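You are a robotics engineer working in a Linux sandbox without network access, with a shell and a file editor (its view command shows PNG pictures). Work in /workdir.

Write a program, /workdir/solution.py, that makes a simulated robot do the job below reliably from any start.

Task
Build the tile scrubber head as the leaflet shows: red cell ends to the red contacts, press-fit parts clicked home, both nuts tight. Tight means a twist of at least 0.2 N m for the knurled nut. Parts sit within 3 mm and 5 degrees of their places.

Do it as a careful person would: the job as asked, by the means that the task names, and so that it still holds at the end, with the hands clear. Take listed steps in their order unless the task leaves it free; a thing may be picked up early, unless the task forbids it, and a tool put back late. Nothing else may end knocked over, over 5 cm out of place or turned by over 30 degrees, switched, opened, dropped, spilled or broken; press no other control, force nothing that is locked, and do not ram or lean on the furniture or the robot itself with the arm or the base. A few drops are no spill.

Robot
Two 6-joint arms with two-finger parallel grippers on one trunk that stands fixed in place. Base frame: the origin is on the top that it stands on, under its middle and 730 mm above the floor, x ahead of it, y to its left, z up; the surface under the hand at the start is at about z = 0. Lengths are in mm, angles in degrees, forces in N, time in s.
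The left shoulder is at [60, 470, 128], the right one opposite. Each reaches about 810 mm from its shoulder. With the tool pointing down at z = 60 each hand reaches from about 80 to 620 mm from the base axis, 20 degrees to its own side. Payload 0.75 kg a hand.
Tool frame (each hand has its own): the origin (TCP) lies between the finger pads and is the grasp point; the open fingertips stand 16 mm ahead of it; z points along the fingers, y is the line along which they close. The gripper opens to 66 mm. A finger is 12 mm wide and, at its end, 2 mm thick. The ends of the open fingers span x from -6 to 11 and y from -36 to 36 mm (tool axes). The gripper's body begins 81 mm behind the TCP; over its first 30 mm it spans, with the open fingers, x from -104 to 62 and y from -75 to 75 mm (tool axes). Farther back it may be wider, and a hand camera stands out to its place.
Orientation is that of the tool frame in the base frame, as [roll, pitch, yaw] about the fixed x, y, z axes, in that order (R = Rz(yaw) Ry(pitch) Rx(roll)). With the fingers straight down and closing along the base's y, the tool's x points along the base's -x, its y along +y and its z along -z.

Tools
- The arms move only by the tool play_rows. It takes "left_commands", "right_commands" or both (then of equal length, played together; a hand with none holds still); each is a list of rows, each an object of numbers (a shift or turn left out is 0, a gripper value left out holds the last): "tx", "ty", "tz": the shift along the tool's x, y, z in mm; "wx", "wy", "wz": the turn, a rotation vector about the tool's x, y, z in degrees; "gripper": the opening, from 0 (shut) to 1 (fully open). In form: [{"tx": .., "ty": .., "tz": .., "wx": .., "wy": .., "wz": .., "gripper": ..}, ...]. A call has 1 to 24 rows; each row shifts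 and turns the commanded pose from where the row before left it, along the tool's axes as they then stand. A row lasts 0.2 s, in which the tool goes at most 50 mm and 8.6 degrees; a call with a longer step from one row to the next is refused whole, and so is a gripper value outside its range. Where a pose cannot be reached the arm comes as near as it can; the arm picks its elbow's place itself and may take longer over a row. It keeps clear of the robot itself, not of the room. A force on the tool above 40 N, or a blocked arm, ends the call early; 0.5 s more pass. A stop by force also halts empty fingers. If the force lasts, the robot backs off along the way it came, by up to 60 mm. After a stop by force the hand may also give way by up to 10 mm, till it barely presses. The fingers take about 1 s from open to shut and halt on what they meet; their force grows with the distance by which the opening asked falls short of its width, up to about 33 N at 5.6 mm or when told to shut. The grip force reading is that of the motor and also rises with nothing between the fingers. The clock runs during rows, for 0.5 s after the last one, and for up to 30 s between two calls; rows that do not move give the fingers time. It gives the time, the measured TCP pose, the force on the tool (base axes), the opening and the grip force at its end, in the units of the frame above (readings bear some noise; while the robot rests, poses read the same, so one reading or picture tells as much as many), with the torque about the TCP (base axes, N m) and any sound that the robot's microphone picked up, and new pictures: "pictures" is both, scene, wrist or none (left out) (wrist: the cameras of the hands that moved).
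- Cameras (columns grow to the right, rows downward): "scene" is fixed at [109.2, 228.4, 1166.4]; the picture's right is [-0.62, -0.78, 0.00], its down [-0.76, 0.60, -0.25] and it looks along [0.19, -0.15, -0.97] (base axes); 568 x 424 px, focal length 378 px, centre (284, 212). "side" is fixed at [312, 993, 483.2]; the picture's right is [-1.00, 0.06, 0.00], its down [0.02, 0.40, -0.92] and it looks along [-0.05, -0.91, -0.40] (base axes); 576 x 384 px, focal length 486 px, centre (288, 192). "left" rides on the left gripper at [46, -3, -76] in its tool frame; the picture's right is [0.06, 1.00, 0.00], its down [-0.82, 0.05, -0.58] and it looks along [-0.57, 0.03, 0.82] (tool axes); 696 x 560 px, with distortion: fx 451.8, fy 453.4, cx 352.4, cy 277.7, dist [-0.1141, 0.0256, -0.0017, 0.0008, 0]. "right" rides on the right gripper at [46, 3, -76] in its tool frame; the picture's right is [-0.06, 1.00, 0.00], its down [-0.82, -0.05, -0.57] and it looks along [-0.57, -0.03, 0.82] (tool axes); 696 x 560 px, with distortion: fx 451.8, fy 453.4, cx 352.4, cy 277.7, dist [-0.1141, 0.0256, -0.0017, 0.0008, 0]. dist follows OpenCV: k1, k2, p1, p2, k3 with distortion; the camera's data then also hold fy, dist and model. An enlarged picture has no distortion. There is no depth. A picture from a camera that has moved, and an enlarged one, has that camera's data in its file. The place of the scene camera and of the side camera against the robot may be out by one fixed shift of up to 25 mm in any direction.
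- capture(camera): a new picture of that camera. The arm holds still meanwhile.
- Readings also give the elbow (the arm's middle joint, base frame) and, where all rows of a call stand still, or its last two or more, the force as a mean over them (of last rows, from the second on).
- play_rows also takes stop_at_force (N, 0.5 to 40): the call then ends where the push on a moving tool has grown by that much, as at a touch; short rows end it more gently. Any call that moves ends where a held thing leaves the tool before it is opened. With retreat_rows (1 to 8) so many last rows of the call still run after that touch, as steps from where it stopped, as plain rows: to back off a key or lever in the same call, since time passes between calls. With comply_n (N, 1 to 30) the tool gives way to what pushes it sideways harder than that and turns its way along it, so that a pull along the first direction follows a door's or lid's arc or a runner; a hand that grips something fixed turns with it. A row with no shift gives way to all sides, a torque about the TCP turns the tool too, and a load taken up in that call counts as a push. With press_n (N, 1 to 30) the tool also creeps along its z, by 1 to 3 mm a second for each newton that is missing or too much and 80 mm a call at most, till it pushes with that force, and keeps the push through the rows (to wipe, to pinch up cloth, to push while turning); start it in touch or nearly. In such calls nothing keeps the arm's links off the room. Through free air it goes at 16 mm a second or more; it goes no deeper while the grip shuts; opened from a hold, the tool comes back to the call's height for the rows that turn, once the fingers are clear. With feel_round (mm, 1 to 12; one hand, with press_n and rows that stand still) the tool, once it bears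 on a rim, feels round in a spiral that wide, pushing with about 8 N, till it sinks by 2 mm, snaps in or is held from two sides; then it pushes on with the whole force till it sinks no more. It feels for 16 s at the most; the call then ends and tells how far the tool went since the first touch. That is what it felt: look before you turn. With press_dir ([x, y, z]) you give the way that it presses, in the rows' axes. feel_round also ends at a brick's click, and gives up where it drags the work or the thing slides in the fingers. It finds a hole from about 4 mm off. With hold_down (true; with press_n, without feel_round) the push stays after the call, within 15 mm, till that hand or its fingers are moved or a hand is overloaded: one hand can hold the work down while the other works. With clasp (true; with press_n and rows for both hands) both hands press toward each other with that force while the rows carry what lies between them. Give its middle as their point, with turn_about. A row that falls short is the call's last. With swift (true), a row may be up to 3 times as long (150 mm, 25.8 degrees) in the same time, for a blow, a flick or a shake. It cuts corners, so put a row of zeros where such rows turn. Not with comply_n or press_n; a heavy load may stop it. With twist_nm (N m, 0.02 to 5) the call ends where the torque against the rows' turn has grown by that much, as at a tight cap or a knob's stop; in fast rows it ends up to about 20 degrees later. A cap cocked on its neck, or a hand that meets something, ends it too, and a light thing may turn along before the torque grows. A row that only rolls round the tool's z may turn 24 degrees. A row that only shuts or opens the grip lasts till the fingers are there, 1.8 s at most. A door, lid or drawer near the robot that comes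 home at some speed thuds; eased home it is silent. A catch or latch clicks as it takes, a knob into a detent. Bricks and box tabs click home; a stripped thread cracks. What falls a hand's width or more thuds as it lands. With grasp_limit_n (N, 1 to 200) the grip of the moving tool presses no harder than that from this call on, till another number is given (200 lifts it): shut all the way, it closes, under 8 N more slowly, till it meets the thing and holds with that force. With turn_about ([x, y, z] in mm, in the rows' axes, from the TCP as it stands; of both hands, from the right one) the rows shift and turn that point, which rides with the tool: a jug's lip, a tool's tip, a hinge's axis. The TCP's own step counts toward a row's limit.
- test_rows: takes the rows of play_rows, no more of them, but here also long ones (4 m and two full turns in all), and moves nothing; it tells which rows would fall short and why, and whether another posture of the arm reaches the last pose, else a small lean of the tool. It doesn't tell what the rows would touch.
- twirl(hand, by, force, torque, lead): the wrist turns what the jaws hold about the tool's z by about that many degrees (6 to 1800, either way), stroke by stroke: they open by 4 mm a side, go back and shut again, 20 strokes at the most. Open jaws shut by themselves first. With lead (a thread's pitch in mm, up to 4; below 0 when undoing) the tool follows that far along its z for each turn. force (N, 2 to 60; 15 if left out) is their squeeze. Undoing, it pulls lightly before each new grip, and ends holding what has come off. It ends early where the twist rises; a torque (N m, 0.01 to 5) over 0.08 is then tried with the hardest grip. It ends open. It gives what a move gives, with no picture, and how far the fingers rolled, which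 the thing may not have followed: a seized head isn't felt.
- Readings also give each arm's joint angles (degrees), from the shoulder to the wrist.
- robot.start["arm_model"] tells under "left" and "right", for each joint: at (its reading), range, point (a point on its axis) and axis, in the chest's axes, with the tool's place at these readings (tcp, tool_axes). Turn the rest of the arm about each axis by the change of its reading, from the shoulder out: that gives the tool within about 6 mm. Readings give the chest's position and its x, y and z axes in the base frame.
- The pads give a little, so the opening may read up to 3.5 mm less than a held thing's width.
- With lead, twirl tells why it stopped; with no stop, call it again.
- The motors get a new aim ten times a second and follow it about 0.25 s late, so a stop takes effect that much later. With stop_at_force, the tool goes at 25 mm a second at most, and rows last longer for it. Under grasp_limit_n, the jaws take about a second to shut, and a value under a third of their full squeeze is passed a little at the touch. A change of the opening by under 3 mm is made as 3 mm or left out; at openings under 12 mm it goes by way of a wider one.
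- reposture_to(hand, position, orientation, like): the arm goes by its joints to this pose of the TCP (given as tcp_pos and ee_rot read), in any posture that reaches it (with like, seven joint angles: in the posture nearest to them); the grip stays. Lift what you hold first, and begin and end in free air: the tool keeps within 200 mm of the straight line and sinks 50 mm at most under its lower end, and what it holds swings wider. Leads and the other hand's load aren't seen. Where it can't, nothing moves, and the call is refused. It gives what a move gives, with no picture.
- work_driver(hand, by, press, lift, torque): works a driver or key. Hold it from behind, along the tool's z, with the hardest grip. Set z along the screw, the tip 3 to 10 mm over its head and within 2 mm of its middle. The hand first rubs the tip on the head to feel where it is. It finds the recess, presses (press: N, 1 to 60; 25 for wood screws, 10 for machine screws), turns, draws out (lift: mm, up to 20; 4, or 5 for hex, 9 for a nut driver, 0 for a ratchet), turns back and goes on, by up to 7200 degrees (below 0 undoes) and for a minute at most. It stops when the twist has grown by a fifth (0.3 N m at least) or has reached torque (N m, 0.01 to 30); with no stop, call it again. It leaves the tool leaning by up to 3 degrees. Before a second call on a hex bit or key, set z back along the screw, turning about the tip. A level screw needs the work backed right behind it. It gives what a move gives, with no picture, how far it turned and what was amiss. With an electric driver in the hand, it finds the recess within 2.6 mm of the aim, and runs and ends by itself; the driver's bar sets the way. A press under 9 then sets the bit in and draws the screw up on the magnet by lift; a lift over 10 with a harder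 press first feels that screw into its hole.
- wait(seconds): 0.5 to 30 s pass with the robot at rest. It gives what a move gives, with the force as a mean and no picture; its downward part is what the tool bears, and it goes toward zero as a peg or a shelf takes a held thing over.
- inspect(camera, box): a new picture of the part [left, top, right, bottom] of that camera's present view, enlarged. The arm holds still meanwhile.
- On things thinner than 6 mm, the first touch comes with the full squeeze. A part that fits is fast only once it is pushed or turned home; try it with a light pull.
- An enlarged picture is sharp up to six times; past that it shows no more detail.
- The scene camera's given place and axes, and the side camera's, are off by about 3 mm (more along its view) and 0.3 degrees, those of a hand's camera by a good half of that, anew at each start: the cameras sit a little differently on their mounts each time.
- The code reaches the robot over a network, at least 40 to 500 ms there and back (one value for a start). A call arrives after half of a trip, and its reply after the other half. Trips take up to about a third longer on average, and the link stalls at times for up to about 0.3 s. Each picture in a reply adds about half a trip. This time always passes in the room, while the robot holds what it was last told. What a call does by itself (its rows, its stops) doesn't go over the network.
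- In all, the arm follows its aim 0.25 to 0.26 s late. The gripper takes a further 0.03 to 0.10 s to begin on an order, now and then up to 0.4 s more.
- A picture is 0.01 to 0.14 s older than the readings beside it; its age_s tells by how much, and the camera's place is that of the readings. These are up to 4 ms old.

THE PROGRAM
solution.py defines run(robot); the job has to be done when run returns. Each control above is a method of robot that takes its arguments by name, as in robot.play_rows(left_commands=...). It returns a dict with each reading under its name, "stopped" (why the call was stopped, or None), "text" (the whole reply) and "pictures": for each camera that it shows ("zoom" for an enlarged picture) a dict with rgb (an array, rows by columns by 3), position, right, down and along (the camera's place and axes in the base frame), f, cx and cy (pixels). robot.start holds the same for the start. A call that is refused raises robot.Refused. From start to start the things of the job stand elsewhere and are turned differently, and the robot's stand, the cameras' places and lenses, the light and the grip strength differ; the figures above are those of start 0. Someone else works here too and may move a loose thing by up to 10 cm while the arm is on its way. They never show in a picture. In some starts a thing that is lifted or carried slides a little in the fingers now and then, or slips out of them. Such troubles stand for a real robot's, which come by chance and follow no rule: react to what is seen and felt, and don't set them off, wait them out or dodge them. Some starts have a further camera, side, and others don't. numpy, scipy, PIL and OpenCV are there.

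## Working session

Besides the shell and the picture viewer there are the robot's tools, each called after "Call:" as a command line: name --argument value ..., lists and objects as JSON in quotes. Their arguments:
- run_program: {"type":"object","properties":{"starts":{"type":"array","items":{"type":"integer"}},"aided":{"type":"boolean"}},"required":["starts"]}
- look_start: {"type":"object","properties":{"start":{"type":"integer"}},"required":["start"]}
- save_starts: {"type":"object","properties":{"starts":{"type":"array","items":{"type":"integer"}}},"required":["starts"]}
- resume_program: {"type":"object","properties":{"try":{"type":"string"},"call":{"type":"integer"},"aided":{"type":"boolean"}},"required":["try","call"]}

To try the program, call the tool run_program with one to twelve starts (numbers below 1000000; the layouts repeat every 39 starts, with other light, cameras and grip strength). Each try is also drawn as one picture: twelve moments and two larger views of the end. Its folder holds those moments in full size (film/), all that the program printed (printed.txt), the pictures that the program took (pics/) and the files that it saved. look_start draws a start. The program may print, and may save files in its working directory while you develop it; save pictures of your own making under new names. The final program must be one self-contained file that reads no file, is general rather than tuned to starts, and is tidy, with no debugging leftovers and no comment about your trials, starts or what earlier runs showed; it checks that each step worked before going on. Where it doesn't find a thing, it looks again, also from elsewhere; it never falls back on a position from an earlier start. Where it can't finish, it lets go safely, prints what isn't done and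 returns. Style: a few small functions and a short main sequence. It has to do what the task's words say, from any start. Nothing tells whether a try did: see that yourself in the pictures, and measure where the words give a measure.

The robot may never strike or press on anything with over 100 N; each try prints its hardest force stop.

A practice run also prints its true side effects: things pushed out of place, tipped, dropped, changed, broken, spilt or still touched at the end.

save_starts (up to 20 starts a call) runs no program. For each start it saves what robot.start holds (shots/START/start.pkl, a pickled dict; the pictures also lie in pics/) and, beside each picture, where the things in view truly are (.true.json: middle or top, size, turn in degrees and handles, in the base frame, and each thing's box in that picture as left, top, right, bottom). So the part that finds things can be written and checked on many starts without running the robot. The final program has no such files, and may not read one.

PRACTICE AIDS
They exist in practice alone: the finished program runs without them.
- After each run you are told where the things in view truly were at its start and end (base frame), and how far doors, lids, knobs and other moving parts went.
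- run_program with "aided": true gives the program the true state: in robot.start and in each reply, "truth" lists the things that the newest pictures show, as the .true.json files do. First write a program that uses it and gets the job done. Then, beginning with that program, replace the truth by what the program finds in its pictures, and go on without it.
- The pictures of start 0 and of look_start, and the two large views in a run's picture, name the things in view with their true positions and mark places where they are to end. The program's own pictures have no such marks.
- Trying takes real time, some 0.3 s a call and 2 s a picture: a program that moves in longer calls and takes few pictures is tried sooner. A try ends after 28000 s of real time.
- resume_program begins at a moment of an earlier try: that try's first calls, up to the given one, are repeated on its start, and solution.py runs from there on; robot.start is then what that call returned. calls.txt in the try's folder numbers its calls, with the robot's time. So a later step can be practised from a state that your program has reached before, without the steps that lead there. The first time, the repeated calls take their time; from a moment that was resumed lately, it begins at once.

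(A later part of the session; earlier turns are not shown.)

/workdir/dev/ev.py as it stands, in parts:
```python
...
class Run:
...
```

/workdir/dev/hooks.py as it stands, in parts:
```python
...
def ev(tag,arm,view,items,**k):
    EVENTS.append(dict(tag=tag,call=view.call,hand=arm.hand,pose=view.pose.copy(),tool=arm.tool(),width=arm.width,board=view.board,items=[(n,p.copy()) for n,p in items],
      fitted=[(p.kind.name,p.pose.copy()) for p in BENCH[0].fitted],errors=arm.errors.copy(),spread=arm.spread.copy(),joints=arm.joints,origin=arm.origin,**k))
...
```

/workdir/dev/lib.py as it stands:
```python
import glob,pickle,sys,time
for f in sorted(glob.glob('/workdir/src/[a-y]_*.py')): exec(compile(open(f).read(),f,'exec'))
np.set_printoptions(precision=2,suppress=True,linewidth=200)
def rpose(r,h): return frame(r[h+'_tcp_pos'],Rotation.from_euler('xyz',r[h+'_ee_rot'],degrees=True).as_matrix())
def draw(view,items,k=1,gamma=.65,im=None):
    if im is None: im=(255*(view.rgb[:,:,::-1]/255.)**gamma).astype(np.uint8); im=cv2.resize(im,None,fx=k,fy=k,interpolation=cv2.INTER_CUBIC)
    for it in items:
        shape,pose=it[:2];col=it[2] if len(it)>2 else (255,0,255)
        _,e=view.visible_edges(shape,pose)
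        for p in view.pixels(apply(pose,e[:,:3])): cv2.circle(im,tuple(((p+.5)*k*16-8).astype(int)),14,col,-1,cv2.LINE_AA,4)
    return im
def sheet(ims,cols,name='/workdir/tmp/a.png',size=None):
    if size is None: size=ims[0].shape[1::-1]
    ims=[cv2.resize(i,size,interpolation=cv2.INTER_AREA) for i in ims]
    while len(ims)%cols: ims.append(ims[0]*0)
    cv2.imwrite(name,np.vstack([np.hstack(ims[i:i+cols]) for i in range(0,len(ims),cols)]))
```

```bash
cd /workdir; cat > tmp/t1.py <<'EOF'
__name__='x'
exec(open('/workdir/dev/ev.py').read())
R=Run('015:10')
print(R.calls[119][2]['text'][:900])
EOF
python3 tmp/t1.py; for s in 8 14 16 17 18; do echo "== $s"; awk '/ PART 11/{p=1} p' runs/015_start$s/trace.txt | grep -E "roll [0-9]|SETBACK|STOP|PART|GAVE|HEARD|UNSEEN" | sed 's/stopped in //; s/the commanded pose.*//' | cut -c1-165 | head -50; done | head -130
```

```text
time: 393.9
left_tcp_pos: [16.3, 209.4, 239.1]
left_ee_rot: [179.5, 0.0, -9.2]
left_contact_force: [-0.1, -1.0, 0.7]
left_moment: [0.0, -0.03, 0.0]
left_gripper_width: 13.3
left_finger_force: 0.0
left_joint angles: [99.5, -18.3, 0.0, 106.9, -0.1, 90.8, -89.7]
left_elbow: [65.9, 506.9, 431.9]
right_tcp_pos: [342.9, -37.4, 101.0]
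right_ee_rot: [-176.3, 2.1, -144.5]
right_contact_force: [4.3, 6.4, 3.3]
right_moment: [-0.2, 0.26, -0.31]
right_gripper_width: 24.1
right_finger_force: 33.2
right_joint angles: [58.4, 34.3, 0.0, 63.8, -4.3, 81.5, 23.6]
right_elbow: [174.1, -284.0, 342.0]
right joints allow a turn about the tool's z of: [150.0, -190.0]
chest position: [-0.0, -0.1, 128.1]
chest axes: [[1.0, 0.0, 0.0], [0.0, 1.0, 0.0], [0.0, 0.0, 1.0]]
stopped in row 17 (right hand): the torque grew by the amount asked; the commanded pose is now the measured one
== 8
  81  210.3 PART 11 knurled nut cpu 61
  97  265.0   roll 300 [24  0] aim [-56.7  -0.5  72.8] J6 149.8 tip [-56.5  -0.4  68.3] w24.4 M [-0.39, 0.1, 0.06] F [11.6, 18.9, 4.0] 9.7
 101  279.0   roll 300 [24  0] aim [-56.6  -0.5  74.3] J6 150.3 tip [-55.9  -0.3  79.6] w24.4 M [-0.36, 0.14, 0.05] F [1.3, 3.6, 0.4] 9.7
 105  294.2   roll 300 [24  0] aim [-57.2  -1.2  71.9] J6 149.6 tip [-55.8  -1.2  70.3] w24.4 M [-0.3, -0.06, 0.03] F [10.4, 19.3, 5.2] 9.4
 107  303.7   roll 300 [24  0] aim [-57.4  -1.6  71.6] J6 149.8 tip [-55.8  -1.   70.9] w24.4 M [-0.37, 0.17, 0.03] F [10.9, 17.7, 4.8] 10.2
 109  313.1   roll 300 [24  0] aim [-57.4  -2.2  70.9] J6 149.8 tip [-55.8  -2.4  70.3] w24.4 M [0.17, -0.16, -0.01] F [3.8, 2.4, 0.0] 9.5
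 111  322.6   roll 126 [6.  3.3] aim [-58.2   1.9  69.3] J6 63.0 tip [-52.   -0.9  73.8] w24.0 M [0.44, -0.13, 0.03] F [-2.9, -7.3, 0.9] 32.6
 114  335.9   roll 126 [6.  3.3] aim [-58.5   2.5  67.4] J6 62.8 tip [-51.4  -1.1  67.3] w24.2 M [-0.57, 0.18, 0.08] F [13.4, 20.4, 9.0] 33.3
 116  347.2   roll 126 [6.  3.3] aim [-58.6   2.4  67.1] J6 62.8 tip [-51.4  -0.9  69.2] w24.4 M [-0.24, -0.12, 0.12] F [9.9, 13.8, 7.7] 32.7
 121  364.7   roll 126 [6.  3.3] aim [-57.3   2.   67.9] J6 62.6 tip [-51.3  -0.3  70.7] w24.2 M [-0.32, -0.03, 0.08] F [5.7, 6.6, 4.1] 33.2
 123  374.4   roll 126 [6.  3.3] aim [-57.1   3.   68.1] J6 63.1 tip [-51.2  -0.2  69.2] w24.0 M [-0.42, 0.11, 0.07] F [10.7, 17.2, 10.4] 33.5
 128  390.6   roll 126 [6.  3.3] aim [-56.4   1.8  67.9] J6 62.5 tip [-45.7  -1.4  64.4] w24.0 M [0.01, -0.15, 0.18] F [11.0, 12.6, 1.3] 33.1
 133  406.8 STOPPED row 18 (right hand): the force on the tool passed its limit at 40 N (the readin
 133  406.8 SETBACK in roll row 18 (right hand): the force on the tool passed its limit at 40 N (the readin
 134  407.7 STOPPED row 1 (right hand): the held thing left the tool; 
 134  407.7 SETBACK in let_go row 1 (right hand): the held thing left the tool; 
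 152  423.1 PART 11 knurled nut cpu 86
 156  463.5   roll 126 [6.  3.3] aim [-52.3  -0.5  69.2] J6 -66.5 tip [-58.   -4.1  69.7] w24.2 M [0.31, 0.03, 0.14] F [12.5, -20.1, 5.1] 32.8
 158  473.3   roll 126 [6.  3.3] aim [-51.4   0.7  70.7] J6 -66.7 tip [-57.4  -2.8  70.7] w24.2 M [0.41, 0.13, 0.11] F [11.0, -20.1, 5.7] 33.8
 160  482.9 STOPPED row 17 (left hand): the force on the tool passed its limit at 40 N (the reading
 160  482.9 SETBACK in roll row 17 (left hand): the force on the tool passed its limit at 40 N (the reading
 160  482.9 GAVE UP
 177  494.4 PART 12 knurled nut cpu 111
 194  566.9   roll 300 [24  0] aim [56.2  0.2 73.2] J6 -154.2 tip [56.5 -0.7 74.1] w25.2 M [0.25, 0.11, -0.01] F [13.5, -15.9, 4.2] 10.1
 199  583.3   roll 300 [24  0] aim [56.2  0.4 71.2] J6 -154.4 tip [56.8 -1.  70.7] w24.8 M [0.36, 0.15, 0.04] F [20.5, -24.1, 7.4] 10.0
 201  592.2   roll 300 [24  0] aim [55.8  0.2 70.8] J6 -154.2 tip [56.7 -0.9 72.9] w25.0 M [-0.2, -0.22, 0.05] F [-3.0, 3.0, -0.4] 10.0
 206  608.5   roll 300 [24  0] aim [55.5  0.3 69.1] J6 -154.5 tip [56.7 -0.7 69.8] w24.8 M [-0.27, -0.31, 0.09] F [-14.0, 14.5, -8.7] 10.9
 209  620.5   roll 300 [24  0] aim [55.3 -0.1 69.6] J6 -154.5 tip [56.1 -0.6 72. ] w25.0 M [0.08, 0.01, 0.05] F [-2.2, 0.4, -2.2] 10.2
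 212  631.7   roll 300 [24  0] aim [54.8 -0.8 70.7] J6 -154.0 tip [56.3 -0.7 76.3] w24.6 M [-0.08, -0.12, 0.06] F [-15.5, 16.4, -1.9] 9.8
 216  644.7   roll 126 [6.  3.3] aim [59.4 -0.  68.6] J6 -67.2 tip [56.  -3.6 68.7] w24.8 M [0.08, 0.39, 0.01] F [12.8, -15.2, 3.8] 33.2
 221  654.6 STOPPED row 3 (left hand): the torque grew by the amount asked; 
 221  654.6   roll 126 [6.  3.3] aim [58.9  0.1 66.5] J6 57.2 tip [61.7  0.  68. ] w25.0 M [-0.33, -0.28, 0.01] F [-19.2, 21.0, -4.6] 32.6
 222  656.5   roll 41 [24] aim [58.6 -2.2 66.8] J6 16.5 tip [60.6 -3.  70. ] w35.0 M [0.25, 0.36, -0.03] F [22.4, -25.2, 3.3] 0.1
 223  662.8   roll 42 [2.  3.3] aim [58.1 -2.6 67.5] J6 -25.4 tip [57.5 -5.  74.2] w24.4 M [-0.43, -0.13, 0.06] F [-9.2, 10.9, -9.6] 33.2
 228  676.3   roll 126 [6.  3.3] aim [60.5  1.2 67.6] J6 -67.1 tip [59.7 -3.5 84.8] w0.0 M [-0.23, -0.11, 0.02] F [-4.9, 5.8, -2.5] 24.0
 228  676.3 SETBACK in tighten the fingers slipped off the nut
 246  689.6 PART 12 knurled nut cpu 132
 251  727.1   roll 126 [6.  3.3] aim [60.9 -0.7 70.1] J6 -67.2 tip [56.5 -5.2 71.4] w25.0 M [-0.34, -0.05, 0.07] F [-13.1, 14.3, -8.8] 33.6
 253  736.2   roll 126 [6.  3.3] aim [61.5 -0.4 69.6] J6 -65.6 tip [55.1 -9.  72.7] w25.0 M [-0.21, -0.06, 0.49] F [2.7, -5.9, -0.4] 32.9
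 258  750.3 STOPPED row 17 (left hand): the force on the tool passed its limit at 40 N (the reading
 258  750.3 SETBACK in roll row 17 (left hand): the force on the tool passed its limit at 40 N (the reading
 275  762.0 PART 12 knurled nut cpu 148
 280  801.1   roll 126 [6.  3.3] aim [60.9 -0.2 69.5] J6 -67.0 tip [56.1 -5.1 68.5] w25.0 M [0.19, 0.55, 0.19] F [11.2, -13.7, 5.7] 33.0
 282  811.1   roll 126 [6.  3.3] aim [60.7  0.1 70.6] J6 -66.2 tip [ 53.3 -11.5  71.6] w24.4 M [0.37, 0.34, 0.35] F [17.1, -24.8, 9.1] 32.4
 287  821.3 STOPPED row 3 (left hand): the torque grew by the amount asked; 
 287  821.3   roll 126 [6.  3.3] aim [60.4  1.6 69.3] J6 57.4 tip [61.2 -0.2 67.3] w25.2 M [-0.22, -0.12, -0.01] F [-16.1, 17.5, -2.7] 32.5
 288  823.2   roll 42 [24] aim [60.2 -0.7 69.7] J6 16.2 tip [61.9 -1.9 73.6] w35.2 M [-0.24, -0.05, 0.03] F [4.6, -4.1, -3.7] 0.0
 292  835.0   roll 42 [2.  3.3] aim [59.8 -0.8 68.8] J6 -25.6 tip [60.6 -3.7 84.8] w0.0 M [0.19, 0.21, 0.02] F [10.2, -10.4, 3.7] 24.1
 292  835.0 SETBACK in tighten the fingers slipped off the nut
 292  835.0 GAVE UP
== 14
  94  239.2 PART 11 knurled nut cpu 65
 135  357.9   roll 300 [24  0] aim [-56.7  -0.5  73.1] J6 148.5 tip [-55.3  -1.8  70.5] w24.5 M [0.11, -0.08, 0.07] F [-5.8, -12.0, -7.2] 9.5
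 138  370.1   roll 300 [24  0] aim [-57.   -0.7  73.5] J6 148.7 tip [-56.2  -1.1  74.9] w24.5 M [-0.05, 0.17, 0.04] F [5.3, 7.4, 2.3] 9.9
 140  379.0   roll 300 [24  0] aim [-57.7  -1.2  72.5] J6 148.4 tip [-55.7  -2.2  70.5] w24.6 M [0.3, -0.23, 0.04] F [-13.1, -23.5, -8.4] 10.0
 142  388.3   roll 300 [24  0] aim [-57.7  -2.   71.7] J6 148.9 tip [-56.   -2.1  70.9] w24.5 M [0.14, 0.05, 0.09] F [1.6, 3.0, -0.7] 10.0
 144  399.3   roll 300 [24  0] aim [-57.8  -2.5  70.7] J6 148.7 tip [-55.8  -1.8  67.7] w24.3 M [-0.21, 0.19, 0.04] F [7.2, 13.9, 1.0] 10.3
 147  411.9   roll 126 [6.  3.3] aim [-59.    2.3  68.7] J6 60.6 tip [-52.4  -0.7  73.8] w24.2 M [0.04, -0.06, 0.09] F [5.4, 7.8, 7.9] 33.1
 150  423.8   roll 300 [24  0] aim [-57.3  -2.4  69.6] J6 148.1 tip [-55.9  -1.3  64.8] w24.3 M [-0.13, -0.07, 0.07] F [7.2, 12.0, 0.5] 10.2
 153  436.8   roll 126 [6.  3.3] aim [-58.    2.   69.2] J6 60.7 tip [-51.8  -0.6  71.7] w24.2 M [0.16, -0.01, 0.07] F [1.8, 1.2, 1.3] 32.4
 157  450.7   roll 300 [24  0] aim [-56.6  -2.6  71.1] J6 147.5 tip [-62.5  13.3  71.4] w13.4 M [0.4, 0.23, 0.37] F [6.0, 18.5, -10.5] 6.9
 157  450.7 SETBACK in tighten the fingers slipped off the nut
 158  451.8 STOPPED row 1 (right hand): the held thing left the tool; 
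 158  451.8 SETBACK in let_go row 1 (right hand): the held thing left the tool; 
 176  469.8 PART 11 knurled nut cpu 97
 178  500.5   UNSEEN s0.14 e-14 [ 0.1 -1.9 -6.   0.8 -0.9 -0. ]
 182  513.5   roll 126 [6.  3.3] aim [-54.2  -0.2  69.5] J6 -64.7 tip [-62.2  -4.8  77.6] w0.0 M [0.24, 0.08, 0.12] F [6.6, -16.7, 11.5] 24.9
 182  513.5 SETBACK in tighten the fingers slipped off the nut
 182  513.5 GAVE UP
 196  522.3 PART 12 knurled nut cpu 118
 223  622.6   roll 300 [24  0] aim [54.6 -1.3 73.3] J6 147.7 tip [54.9 -2.  75.7] w25.0 M [-0.01, -0.15, 0.03] F [7.9, 10.6, 3.4] 10.8
 225  633.5   roll 300 [24  0] aim [54.9 -2.2 73.7] J6 148.4 tip [54.8 -1.6 77.1] w24.8 M [0.3, -0.17, 0.05] F [-16.5, -20.7, -8.2] 10.4
 230  648.0 STOPPED row 9 (right hand): the held thing left the tool; 
 230  648.0 SETBACK in roll row 9 (right hand): the held thing left the tool; 
 248  662.6 PART 12 knurled nut cpu 143
 250  693.0   UNSEEN s0.34 e10 [-1.1 -1.3 -3.8  2.1  0.6 -0. ]
 250  693.0 SETBACK in sight_nut the nut is not on its stud
 265  708.0 PART 12 knurled nut cpu 165
 273  757.1   roll 300 [24  0] aim [54.9 -1.  72.3] J6 148.1 tip [55.3 -0.9 74.5] w25.0 M [0.04, -0.01, 0.03] F [7.5, 9.6, 3.0] 10.5
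 275  767.3   roll 300 [24  0] aim [54.7 -1.3 71.1] J6 147.8 tip [55.2 -0.3 72.5] w25.0 M [0.12, -0.19, 0.01] F [5.9, 7.0, 1.0] 10.5
 277  776.8   roll 300 [24  0] aim [54.3 -1.4 70.3] J6 148.1 tip [55.1 -0.8 71.9] w25.0 M [0.3, -0.24, 0.06] F [-14.0, -17.0, -3.8] 10.8
 279  785.8   roll 300 [24  0] aim [54.2 -1.4 69.8] J6 148.3 tip [55.2 -0.7 71.6] w25.0 M [0.14, 0.0, 0.06] F [-3.5, -5.0, -0.1] 10.3
 284  802.4 STOPPED row 15 (right hand): the force on the tool passed its limit at 40 N (the readin
 284  802.4 SETBACK in roll row 15 (right hand): the force on the tool passed its limit at 40 N (the readin
 284  802.4 GAVE UP
 285  803.5 STOPPED row 1 (right hand): the held thing left the tool; 
 285  803.5 SETBACK in let_go row 1 (right hand): the held thing left the tool; 
== 16
  78  208.1 PART 11 knurled nut cpu 57
  97  262.7   roll 300 [24  0] aim [-56.    1.1  72.7] J6 -149.4 tip [-56.5   0.5  76.6] w24.4 M [-0.19, -0.11, 0.04] F [-1.5, 1.1, 0.9] 10.0
 100  273.5   roll 300 [24  0] aim [-56.    0.9  70.9] J6 -150.0 tip [-57.6   1.2  71.6] w24.4 M [-0.03, -0.04, 0.06] F [1.6, -4.8, 3.4] 9.5
 102  283.2   roll 300 [24  0] aim [-56.2   0.4  70.6] J6 -149.9 tip [-57.    0.8  71.4] w24.4 M [-0.01, 0.06, 0.07] F [3.7, -9.4, 5.2] 9.7
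 104  293.6   roll 300 [24  0] aim [-55.9   0.2  69.4] J6 -150.1 tip [-56.2   0.3  71.8] w24.4 M [0.24, 0.19, 0.09] F [6.7, -12.3, 10.8] 10.3
 106  302.5   roll 300 [24  0] aim [-56.1   0.2  68.2] J6 -149.8 tip [-55.5   0.3  71.4] w24.4 M [-0.02, 0.01, 0.04] F [-0.9, 1.9, -0.2] 9.2
 109  314.3   roll 126 [6.  3.3] aim [-51.4  -0.4  66.4] J6 -62.3 tip [-58.4  -3.9  69.6] w24.1 M [-0.37, 0.03, 0.05] F [1.6, -6.1, 6.3] 32.7
 111  324.5   roll 126 [6.  3.3] aim [-51.8  -0.6  66.3] J6 -62.5 tip [-59.2  -4.7  68.9] w24.8 M [-0.43, 0.0, 0.05] F [-6.5, 6.1, 0.0] 32.9
 116  339.8   roll 126 [6.  3.3] aim [-52.5  -0.3  67.7] J6 -62.7 tip [-57.7  -3.6  69.3] w24.8 M [0.21, 0.36, 0.07] F [9.0, -18.5, 8.2] 33.1
 118  349.8   roll 126 [6.  3.3] aim [-52.7  -1.   67.5] J6 -63.2 tip [-57.8  -4.5  68.1] w24.4 M [-0.03, 0.11, 0.08] F [5.2, -14.2, 6.2] 33.2
 120  360.8   roll 126 [6.  3.3] aim [-52.3  -1.3  68.1] J6 -63.1 tip [-57.1  -3.9  68.3] w24.1 M [-0.31, -0.18, 0.06] F [-5.9, 7.0, 0.0] 32.8
 122  369.1   roll 126 [6.  3.3] aim [-52.1  -1.2  68. ] J6 -61.5 tip [-58.9  -6.3  68.5] w24.1 M [-0.33, -0.19, 0.46] F [-4.9, 1.8, -0.5] 33.0
 124  380.3 STOPPED row 22 (left hand): the held thing left the tool; 
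 124  380.3 SETBACK in roll row 22 (left hand): the held thing left the tool; 
 139  392.2 PART 11 knurled nut cpu 84
 144  433.3   roll 126 [6.  3.3] aim [-51.4   0.7  68.5] J6 -62.4 tip [-58.2  -3.4  69.4] w24.4 M [0.27, 0.12, 0.23] F [9.2, -17.6, 8.4] 32.8
 146  442.2   roll 126 [6.  3.3] aim [-51.5   0.8  69.4] J6 -61.7 tip [-56.9  -1.7  68.5] w24.8 M [-0.13, -0.11, 0.27] F [-2.1, 0.2, 0.7] 32.9
 148  453.0   roll 126 [6.  3.3] aim [-51.9   0.4  69.5] J6 -62.2 tip [-58.2  -3.4  70. ] w24.8 M [0.04, -0.02, 0.3] F [5.0, -14.8, 5.4] 33.5
 150  462.5   roll 126 [6.  3.3] aim [-52.3   0.7  70.3] J6 -62.0 tip [-58.1  -3.3  68.2] w24.8 M [-0.14, -0.18, 0.31] F [6.0, -16.0, 6.1] 32.9
 152  473.6   roll 126 [6.  3.3] aim [-52.6  -0.   70.8] J6 -61.9 tip [-58.2  -3.7  69.2] w24.8 M [0.06, -0.02, 0.35] F [3.3, -11.0, 6.7] 32.6
 157  487.5   roll 126 [6.  3.3] aim [-53.   -0.4  71.9] J6 -61.7 tip [-60.6  -7.4  70.7] w24.4 M [0.25, 0.25, 0.33] F [9.0, -23.8, 7.8] 33.3
 159  497.2 STOPPED row 19 (left hand): the held thing left the tool; 
 159  497.2 SETBACK in roll row 19 (left hand): the held thing left the tool; 
 174  508.2 PART 11 knurled nut cpu 106
 179  547.7   roll 126 [6.  3.3] aim [-51.8   0.9  68.7] J6 -62.2 tip [-59.   -4.3  70.1] w24.8 M [-0.16, -0.15, 0.34] F [-2.8, -0.2, -0.5] 33.6
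 182  559.6   roll 126 [6.  3.3] aim [-51.8   1.6  68.8] J6 -61.2 tip [-58.6  -3.7  69.3] w24.8 M [-0.23, -0.2, 0.39] F [2.2, -7.8, 1.4] 33.3
 184  568.0   roll 126 [6.  3.3] aim [-51.4   1.8  69.8] J6 -61.4 tip [-58.9  -4.1  69.1] w24.8 M [0.15, 0.23, 0.42] F [9.4, -20.6, 8.3] 33.2
 186  576.3   roll 126 [6.  3.3] aim [-51.6   1.6  70.4] J6 -61.6 tip [-58.2  -3.6  69.2] w24.8 M [0.12, 0.1, 0.44] F [9.5, -20.7, 6.4] 32.9
 188  586.4   roll 126 [6.  3.3] aim [-52.   -0.2  69.9] J6 -61.4 tip [-60.   -7.2  71.4] w24.4 M [-0.37, -0.03, 0.46] F [-10.2, 9.5, -5.1] 33.3
 190  597.2   roll 126 [6.  3.3] aim [-52.6   0.2  69.5] J6 -61.5 tip [-59.7  -6.8  70.7] w24.4 M [-0.3, 0.06, 0.47] F [-4.1, -0.4, 0.2] 32.8
 195  610.3 STOPPED row 15 (left hand): the held thing left the tool; 
 195  610.3 SETBACK in roll row 15 (left hand): the held thing left the tool; 
 195  610.3 GAVE UP
 210  621.9 PART 12 knurled nut cpu 127
 230  697.3 SETBACK in enter the part does not go into its seat
 231  699.8 PART 12 knurled nut cpu 135
 242  730.7   roll 300 [24  0] aim [55.2  2.  73.3] J6 147.8 tip [55.1  1.5 78.8] w24.8 M [-0.32, 0.09, 0.02] F [7.2, 8.7, 6.0] 10.0
 245  742.2   roll 300 [24  0] aim [54.3  2.6 71.4] J6 148.3 tip [55.5  2.6 74.2] w25.1 M [0.24, -0.15, 0.04] F [-9.0, -12.1, -3.9] 10.5
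 248  753.0   roll 300 [24  0] aim [54.   3.2 70.1] J6 149.0 tip [55.7  3.3 71.1] w25.1 M [0.11, -0.21, 0.03] F [6.6, 8.7, 1.2] 10.3
 250  762.2   roll 300 [24  0] aim [53.5  3.3 70.1] J6 148.0 tip [55.4  2.2 73.5] w25.1 M [0.3, -0.25, 0.04] F [-20.6, -26.2, -4.7] 10.3
 252  770.8   roll 300 [24  0] aim [54.   3.2 70.7] J6 148.4 tip [55.7  2.  72.4] w25.1 M [-0.04, 0.08, 0.02] F [1.4, 1.4, 1.6] 10.1
```

```bash
cd /workdir; sed -n '/screwing a nut/,$p' tmp/src_013/i_work.py | cut -c1-190 | head -70; for s in 11 12 19; do echo "== $s"; awk '/ PART 11/{p=1} / PART 13/{p=0} p' runs/014_start$s/trace.txt | grep -E "roll [0-9]|SETBACK|STOP|PART|GAVE|HEARD|UNSEEN" | sed 's/stopped in //; s/the commanded pose.*//' | cut -c1-150 | head -32; done
```

```text
# ---------------------------------------------------------------- screwing a nut down

def astride(arm, seat, height, stroke, offset=0.0):
    """The most upright joint angles, rolled back by half a stroke, at which the fingers straddle a nut that is this high over the plate."""
    tip = apply(seat.pose, (0, 0, 0.6 * height - 0.3))
    tools = np.array([frame(tip, heading_to(arm, tip) @ ry(180 - tilt)) @ frame((-offset, 0, -TIP)) for tilt in range(40)])
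    joints = arm.solve(tools)
    return np.r_[joints[np.argmax(joints[:, 2] > 35), :5], -stroke / 2 * arm.side]


def known_height(seat):
    """How high the nut was over the plate when last seen."""
    return seat.part.pose[2, 3] - seat.pose[2, 3] + THREAD


def nut_height(bench, arm, seat):
    """How high the nut is over the plate, from the hand's picture."""
    part = seen_at(bench, arm, seat, np.arange(0, known_height(seat) + 2, 1.5) - THREAD)
    if not part:
        seat.part = None
        raise Setback("the nut is not on its stud")
    seat.part.pose = shifted(seat.pose, (part.pose - seat.pose)[2, 3] * UP)
    return known_height(seat)


def straddle(bench, arm, seat, stroke, offset=0.0):
    """Lowers the open fingers round the nut."""
    bench.use(arm)
    arm.travel(bench.grounds()[arm].roomy, arm.raised(astride(arm, seat, known_height(seat), stroke, offset), 15), 36)
    start = arm.tool(astride(arm, seat, nut_height(bench, arm, seat) + 2, stroke, offset))
    arm.stroke(start)
    arm.settle(start, (1.2, 1.2, 2.5))


def run_down(bench, arm, seat):
    """Turns the nut, in long quick strokes at first and in short slow ones at the end, till the twist rises."""
    height = known_height(seat)
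    for _ in range(18):
        stroke, pace, squeeze, twist = (300, 24, 12, 0.15) if height > 1.8 else (126, 6, FULL_GRIP, 0.27)
        if abs(stroke / 2 + arm.side * arm.aim[5]) > 2:
            arm.roll(-stroke / 2 - arm.side * arm.aim[5], 24, 36)
        sink = np.clip(apply(arm.tool() - arm.tool(astride(arm, seat, height - 1, 0)), (0, 0, TIP))[2], 0, 1.5)
        if arm.roll(stroke, pace, 0, sink, grasp_limit_n=squeeze, twist_nm=twist):
            return
        arm.roll(-stroke, 24, 36, look=True)
        height = nut_height(bench, arm, seat)
    raise Setback("the nut does not run down")


def screw_down(bench, seat):
    """Runs the nut down its stud; a second, slow turn with a fresh grip proves it tight."""
    arm = max(bench.arms, key=lambda arm: tilt_of(arm.tool(astride(arm, seat, 0, 0))) + 2 * (arm is bench.busy))
    for _ in range(4):
        straddle(bench, arm, seat, 300)
        run_down(bench, arm, seat)
        arm.let_go(36, 25)
        if nut_height(bench, arm, seat) < 1.5:
            straddle(bench, arm, seat, 42, PAD)
            tight = arm.roll(42, 2, 0, twist_nm=0.3) and arm.width > 23
            arm.let_go(36, 25)
            if tight:
                return
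    raise Setback("the nut does not get tight")
== 11
 301  794.9 PART 11 knurled nut cpu 169
 319  847.1   roll 300 [24.  0.  0.] J6 -149.3 tip [-56.6   0.1  71.5] w24.5 M [-0.25, 0.09, 0.02] F [-1.4, 4.1, 2.4] 10.1
 321  856.1   roll 300 [24.  0.  0.] J6 -149.7 tip [-56.8   0.1  70. ] w24.5 M [-0.08, -0.09, 0.07] F [0.6, -2.5, 3.3] 9.9
 323  864.9   roll 300 [24.  0.  0.] J6 -149.5 tip [-55.9  -0.1  68.3] w24.5 M [-0.07, 0.03, -0.02] F [-3.6, 7.5, 0.6] 9.4
 325  873.4   roll 300 [24.  0.  0.] J6 -149.3 tip [-56.7   0.6  67.7] w24.5 M [-0.21, 0.0, 0.05] F [5.0, -8.2, 4.3] 9.7
 327  882.1   roll 300 [24.  0.  0.] J6 -149.7 tip [-56.2   0.3  65.8] w24.5 M [-0.09, 0.09, 0.02] F [6.2, -10.1, 1.5] 10.3
 329  888.0   roll 87 [24 36] J6 63.6 tip [-57.    0.2  66.3] w36.5 M [0.25, 0.26, 0.04] F [4.2, -6.9, 2.9] 0.0
 330  893.8   roll 126 [6. 0. 0.] J6 -62.6 tip [-54.6   1.5  67.6] w24.0 M [0.37, 0.43, 0.08] F [4.6, -6.1, 3.9] 33.1
 332  901.9   roll 126 [6. 0. 0.] J6 -62.5 tip [-54.7   1.2  66. ] w24.0 M [0.23, 0.32, 0.07] F [-1.9, 6.6, 0.1] 33.0
 334  910.1   roll 126 [6. 0. 0.] J6 -62.9 tip [-54.3   1.9  65.3] w24.2 M [0.38, 0.25, 0.11] F [3.8, -3.3, 1.3] 32.8
 336  920.5   roll 126 [6. 0. 0.] J6 -62.8 tip [-54.4   2.2  64.1] w24.5 M [0.35, 0.12, 0.11] F [4.0, -5.4, 1.1] 33.1
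 338  928.6   roll 126 [6. 0. 0.] J6 -62.8 tip [-54.6   2.   64.2] w24.0 M [0.34, 0.12, 0.13] F [1.4, 0.4, 0.5] 33.5
 340  936.1 STOPPED row 11 (left hand): the torque grew by the amount asked; 
 340  936.1 HEARD snap
 340  936.1   roll 126 [6. 0. 0.] J6 11.4 tip [-56.3   0.5  63.8] w24.0 M [0.24, 0.3, -0.19] F [7.6, -11.0, 6.2] 33.1
 349  963.1 STOPPED row 8 (left hand): the torque grew by the amount asked; 
 349  963.1   roll 42 [2 0] J6 9.3 tip [-53.6  -2.6  67.4] w24.0 M [0.31, 0.33, -0.11] F [7.5, -15.2, 8.7] 33.0
 350  966.2 PART 12 knurled nut cpu 179
 401 1106.8   roll 300 [24.   0.   1.5] J6 -150.0 tip [57.6 -0.8 72.6] w25.0 M [0.12, 0.2, 0.02] F [1.3, -0.5, 2.3] 11.1
 403 1116.2   roll 300 [24.  0.  0.] J6 -149.5 tip [56.9 -0.4 69.4] w25.0 M [-0.29, -0.26, 0.0] F [-9.2, 13.6, -0.3] 10.6
 405 1124.9   roll 300 [24.   0.   1.2] J6 -149.6 tip [57.4 -0.8 69.2] w25.0 M [0.27, 0.07, 0.03] F [11.6, -12.4, 3.1] 10.6
 407 1134.1   roll 300 [24.  0.  0.] J6 -149.5 tip [57.1 -0.9 68.9] w25.0 M [-0.28, -0.21, 0.01] F [-16.2, 21.7, -4.6] 10.6
 409 1142.9   roll 300 [24.  0.  0.] J6 -150.2 tip [57.4 -0.7 67. ] w25.0 M [0.03, -0.11, 0.04] F [7.5, -9.1, 1.5] 10.3
 411 1148.8   roll 87 [24 36] J6 63.8 tip [52.9 -2.4 68.8] w36.0 M [0.14, 0.27, 0.02] F [0.8, -2.5, 0.9] 0.0
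 412 1154.9   roll 126 [6. 0. 0.] J6 -62.3 tip [58.7  1.9 68.4] w24.7 M [0.33, 0.84, 0.12] F [7.2, -4.2, 3.0] 32.7
 414 1164.2   roll 126 [6. 0. 0.] J6 -62.5 tip [57.9  1.3 68.5] w24.7 M [-0.04, 0.12, 0.1] F [-8.5, 12.2, -0.3] 33.1
 416 1174.1   roll 126 [6. 0. 0.] J6 -62.9 tip [56.3 -0.6 68.5] w25.0 M [-0.39, -0.25, 0.06] F [-15.1, 20.2, -4.7] 33.0
 418 1183.2   roll 126 [6. 0. 0.] J6 -62.1 tip [57.1  1.3 67.7] w24.7 M [0.34, 0.7, 0.09] F [12.0, -11.5, 4.7] 33.3
 420 1192.5   roll 126 [6. 0. 0.] J6 -62.5 tip [56.7  0.5 69.5] w24.7 M [0.31, 0.68, 0.07] F [7.0, -7.0, 3.8] 33.0
 422 1202.2   roll 126 [6. 0. 0.] J6 -62.6 tip [57.4  1.1 67.2] w24.7 M [-0.01, 0.41, 0.06] F [-3.6, 6.7, 0.2] 33.2
 424 1210.3 STOPPED row 18 (left hand): the torque grew by the amount asked; 
 424 1210.3   roll 126 [6. 0. 0.] J6 -33.0 tip [56.2  1.2 67.7] w24.5 M [0.27, 0.45, -0.27] F [5.1, -5.5, 0.7] 32.8
== 12
 319  879.1 PART 11 knurled nut cpu 152
 335  934.1   roll 300 [24.   0.   1.5] J6 149.5 tip [-56.4  -1.1  72.9] w25.1 M [-0.38, 0.18, 0.05] F [4.2, 5.3, 9.0] 10.1
 337  944.8   roll 300 [24.   0.   0.6] J6 149.3 tip [-56.3   0.4  71.5] w24.6 M [0.19, -0.16, 0.04] F [-10.2, -15.4, 0.4] 10.4
 339  953.7   roll 300 [24.  0.  0.] J6 149.4 tip [-56.1  -0.8  69.3] w24.3 M [0.35, -0.19, 0.02] F [-8.8, -15.0, 0.3] 10.0
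 341  963.2   roll 300 [24.  0.  0.] J6 149.6 tip [-56.4  -1.6  68.4] w24.6 M [0.36, 0.0, 0.04] F [-10.2, -15.0, -0.5] 9.6
 343  972.1   roll 300 [24.  0.  0.] J6 149.7 tip [-56.3  -0.8  67.7] w24.3 M [-0.01, 0.11, 0.04] F [2.7, 1.1, 0.5] 9.4
 345  978.2   roll 87 [24 36] J6 -63.5 tip [-57.1  -0.3  67.9] w36.5 M [0.28, -0.07, 0.0] F [-6.2, -9.2, -3.8] 0.0
 346  983.5   roll 126 [6. 0. 0.] J6 62.7 tip [-55.   -0.6  67.7] w24.0 M [-0.09, 0.29, 0.05] F [9.1, 11.5, 7.1] 32.4
 348  991.7   roll 126 [6. 0. 0.] J6 62.6 tip [-55.1  -0.8  67.9] w24.3 M [0.08, 0.17, 0.03] F [7.4, 8.8, 4.7] 32.9
 350 1000.1   roll 126 [6. 0. 0.] J6 62.8 tip [-55.2  -0.9  67.3] w24.6 M [-0.07, 0.17, 0.08] F [9.1, 9.5, 5.4] 32.6
 352 1008.3   roll 126 [6. 0. 0.] J6 62.8 tip [-55.3  -1.   68.3] w24.6 M [0.25, 0.15, 0.06] F [2.6, 1.6, 2.6] 32.8
 354 1016.5   roll 126 [6. 0. 0.] J6 62.5 tip [-55.2  -0.6  69. ] w24.3 M [-0.03, 0.27, 0.08] F [7.9, 9.8, 5.5] 33.0
 356 1024.5 STOPPED row 12 (right hand): the torque grew by the amount asked; 
 356 1024.5 HEARD snap
 356 1024.5   roll 126 [6. 0. 0.] J6 -6.0 tip [-55.9  -0.4  67.7] w24.0 M [0.1, -0.26, -0.21] F [-0.2, 1.4, 1.1] 32.8
 366 1052.1 STOPPED row 11 (right hand): the torque grew by the amount asked; 
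 366 1052.1   roll 42 [2 0] J6 -4.3 tip [-54.2   2.7  70.8] w24.0 M [-0.26, -0.21, -0.11] F [-0.7, 2.0, 0.7] 33.1
 367 1055.0 PART 12 knurled nut cpu 160
 386 1112.3   roll 300 [24.   0.   1.5] J6 149.5 tip [56.5  0.4 71.4] w24.6 M [-0.24, 0.27, 0.05] F [15.1, 14.3, 12.3] 9.2
 388 1121.5   roll 300 [24.  0.  0.] J6 149.1 tip [56.1 -0.2 66.2] w24.6 M [0.13, -0.14, 0.05] F [1.9, 2.1, 0.2] 9.6
 390 1131.3   roll 300 [24.  0.  0.] J6 150.1 tip [56.1 -0.5 69.1] w24.6 M [0.06, 0.08, 0.04] F [1.7, 0.3, 1.2] 9.6
 392 1140.2   roll 300 [24.  0.  0.] J6 149.6 tip [56.4  0.1 72.6] w24.6 M [-0.37, 0.22, 0.07] F [14.6, 15.8, 12.0] 9.8
 394 1150.0   roll 300 [24.  0.  0.] J6 149.3 tip [56.  -0.6 68.4] w24.6 M [-0.26, 0.23, 0.12] F [6.6, 6.8, 4.4] 9.3
 396 1156.1   roll 87 [24 36] J6 -63.9 tip [56.4 -2.2 64.1] w36.5 M [0.01, -0.12, -0.01] F [1.3, 0.7, -1.6] 0.1
 397 1161.4   roll 126 [6. 0. 0.] J6 62.3 tip [55.1  0.1 64.4] w24.0 M [-0.22, -0.14, 0.05] F [-2.8, -2.6, 0.1] 33.1
 399 1169.8   roll 126 [6. 0. 0.] J6 62.5 tip [56.3 -0.  67.9] w24.3 M [-0.54, 0.22, 0.1] F [16.3, 15.0, 10.1] 32.6
 401 1178.0   roll 126 [6. 0. 0.] J6 62.3 tip [56.3 -0.4 67.1] w24.6 M [-0.07, 0.1, 0.06] F [-5.2, -6.4, 0.9] 33.5
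 403 1187.4   roll 126 [6.  0.  1.5] J6 62.7 tip [56.3  0.1 71.4] w24.6 M [-0.24, 0.22, 0.07] F [8.6, 8.2, 11.3] 32.5
 405 1195.8   roll 126 [6. 0. 0.] J6 62.3 tip [55.6 -0.1 67.6] w24.0 M [-0.65, 0.28, 0.04] F [15.8, 16.6, 11.7] 33.1
 407 1202.3 STOPPED row 10 (right hand): the torque grew by the amount asked; 
 407 1202.3   roll 126 [6. 0. 0.] J6 -13.6 tip [56.4 -0.1 68.1] w24.0 M [-0.28, 0.23, -0.27] F [17.4, 19.0, 10.5] 32.8
 416 1227.7 STOPPED row 7 (right hand): the torque grew by the amount asked; 
== 19
 239  697.3 PART 11 knurled nut cpu 106
 258  764.0   roll 300 [24.  0.  0.] J6 149.7 tip [-56.6  -2.   70.3] w24.6 M [0.27, -0.37, 0.05] F [-11.7, -21.2, 0.4] 9.5
 260  773.2   roll 300 [24.  0.  0.] J6 149.2 tip [-56.4  -1.6  69.2] w24.6 M [0.47, -0.25, 0.01] F [-7.2, -15.1, -0.1] 9.6
 262  782.4   roll 300 [24.  0.  0.] J6 149.1 tip [-56.3  -1.1  67.5] w24.6 M [0.39, -0.32, 0.05] F [-4.7, -8.4, 0.4] 9.9
 264  792.0   roll 300 [24.  0.  0.] J6 149.1 tip [-56.2  -1.6  66.1] w24.6 M [0.37, -0.18, 0.04] F [0.2, -0.8, 0.2] 9.9
 266  801.5   roll 300 [24.  0.  0.] J6 148.9 tip [-56.2  -1.2  64.7] w24.6 M [0.26, -0.22, 0.02] F [-3.2, -7.4, 0.4] 9.7
 268  808.3   roll 87 [24 36] J6 -63.0 tip [-57.4  -0.7  64.5] w35.5 M [0.23, -0.05, 0.04] F [-2.3, -3.1, -2.4] 0.0
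 269  813.8   roll 126 [6. 0. 0.] J6 62.9 tip [-56.7  -0.5  64.6] w24.0 M [-0.56, 0.08, 0.02] F [4.8, 7.9, 2.1] 33.0
 271  822.7   roll 126 [6. 0. 0.] J6 62.7 tip [-57.1  -1.   64.4] w24.3 M [-0.6, 0.02, 0.05] F [3.1, 5.4, -0.2] 33.2
 273  829.3 STOPPED row 10 (right hand): the torque grew by the amount asked; 
 273  829.3   roll 126 [6. 0. 0.] J6 -14.6 tip [-56.3  -1.3  64.4] w24.3 M [0.15, -0.01, -0.03] F [-2.9, -3.1, -0.2] 33.3
 285  864.4   roll 42 [2 0] J6 20.8 tip [-54.2   1.5  69.3] w24.0 M [-0.12, 0.42, 0.05] F [5.7, 6.2, 6.2] 32.9
 291  881.6   roll 87 [24 36] J6 -63.3 tip [-56.6  -1.6  69. ] w35.8 M [0.3, -0.05, 0.04] F [-8.2, -15.7, -2.8] 0.1
 292  887.3   roll 126 [6. 0. 0.] J6 62.7 tip [-57.8  -0.4  68.4] w24.0 M [-0.19, 0.17, 0.05] F [-1.5, 0.1, 1.7] 33.4
 294  896.1   roll 126 [6. 0. 0.] J6 62.6 tip [-56.6  -0.5  65.5] w24.0 M [0.52, -0.18, 0.08] F [-9.6, -17.3, -2.6] 33.1
 296  905.0 STOPPED row 15 (right hand): the torque grew by the amount asked; 
 296  905.0 HEARD snap
 296  905.0   roll 126 [6. 0. 0.] J6 13.7 tip [-57.4  -2.   64.2] w24.0 M [0.22, -0.08, -0.27] F [-2.5, -4.3, -0.2] 33.4
 305  931.3 STOPPED row 5 (right hand): the torque grew by the amount asked; 
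 305  931.3   roll 42 [2 0] J6 -17.0 tip [-55.1   2.6  70.7] w24.0 M [0.32, -0.03, -0.04] F [-4.6, -8.9, -3.1] 32.5
 306  934.4 PART 12 knurled nut cpu 118
 338 1037.3   roll 300 [24.  0.  0.] J6 -149.9 tip [56.7 -1.2 70.2] w25.0 M [-0.31, -0.23, 0.06] F [-9.6, 10.5, 0.9] 10.0
 340 1048.2   roll 300 [24.  0.  0.] J6 -149.8 tip [57.1 -0.5 68.2] w25.0 M [-0.05, -0.06, 0.08] F [-1.9, 2.1, -0.1] 9.9
 342 1058.4   roll 300 [24.  0.  0.] J6 -149.4 tip [57.2 -0.2 67.8] w25.0 M [-0.08, 0.06, 0.03] F [0.0, 1.3, -0.5] 9.9
 344 1069.8   roll 300 [24.  0.  0.] J6 -149.7 tip [57.2 -0.  68. ] w25.0 M [-0.15, -0.02, 0.06] F [-8.2, 7.6, -0.2] 10.0
 346 1080.3   roll 300 [24.  0.  0.] J6 -149.8 tip [58.4 -0.5 67.4] w25.0 M [-0.19, -0.06, 0.04] F [4.3, -3.9, 1.2] 9.8
 348 1087.2   roll 87 [24 36] J6 63.9 tip [49.8 -6.5 69.1] w35.5 M [-0.34, -0.11, 0.03] F [-13.0, 13.1, -3.4] 0.1
 349 1093.2   roll 126 [6. 0. 0.] J6 -62.5 tip [59.1  1.6 68. ] w25.0 M [0.12, 0.43, 0.09] F [-2.7, 6.5, -0.6] 33.6
 351 1104.5   roll 126 [6. 0. 0.] J6 -62.4 tip [58.  -0.3 68. ] w25.0 M [0.12, 0.48, 0.09] F [5.6, -5.8, 2.3] 33.0
 353 1115.7   roll 126 [6. 0. 0.] J6 -62.4 tip [57.6  0.3 68. ] w25.0 M [-0.04, 0.39, 0.09] F [-2.8, 3.5, 0.5] 32.7
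 355 1126.1   roll 126 [6. 0. 0.] J6 -62.6 tip [57.4  0.4 68.6] w25.0 M [-0.26, 0.1, 0.08] F [-16.3, 19.5, -1.1] 33.3
 357 1137.2   roll 126 [6. 0. 0.] J6 -62.6 tip [56.2 -1.  67.9] w25.0 M [-0.25, 0.1, 0.07] F [-16.0, 18.4, -1.8] 33.6
```

```bash
cd /workdir; for d in runs/014_start11 runs/014_start12 runs/014_start19 runs/014_start8 runs/013_start* runs/015_start{8,10,14,16,17,18}; do echo -n "$(basename $d): "; awk '/ PART /{p=$4} /HEARD/{printf "%s:%s@%s ", p, $4, $1}' $d/trace.txt 2>/dev/null | cut -c1-260; echo; done
```

```text
014_start11: 0:snap@38 1:snap@92 2:thud@118 3:snap@184 4:snap@199 7:snap@243 11:snap@340 17:snap@541 18:snap@556 

014_start12: 0:snap@42 1:snap@58 3:snap@140 4:snap@157 7:snap@251 11:snap@356 17:snap@521 18:snap@533 

014_start19: 0:snap@61 1:snap@79 3:snap@127 4:snap@138 7:snap@180 11:snap@296 17:snap@456 18:snap@470 

014_start8: 0:snap@62 1:snap@81 3:snap@117 4:snap@131 7:snap@179 

013_start0: 17:snap@199 

013_start1: 17:snap@385 

013_start13: 7:snap,@113 

013_start2: 17:snap@201 18:snap@217 

013_start3: 18:snap@183 

013_start4: 0:snap@72 1:snap@105 3:snap@145 7:snap@184 

013_start5: 0:snap@47 1:snap@65 3:snap@107 4:snap@121 7:snap@136 

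013_start6: 0:snap@59 1:snap@76 4:snap@117 7:snap@142 

013_start9: 0:snap@39 1:snap@78 3:snap@164 7:snap@203 

015_start8: 
015_start10: 
015_start14: 
015_start16: 
015_start17: 
015_start18: 
```

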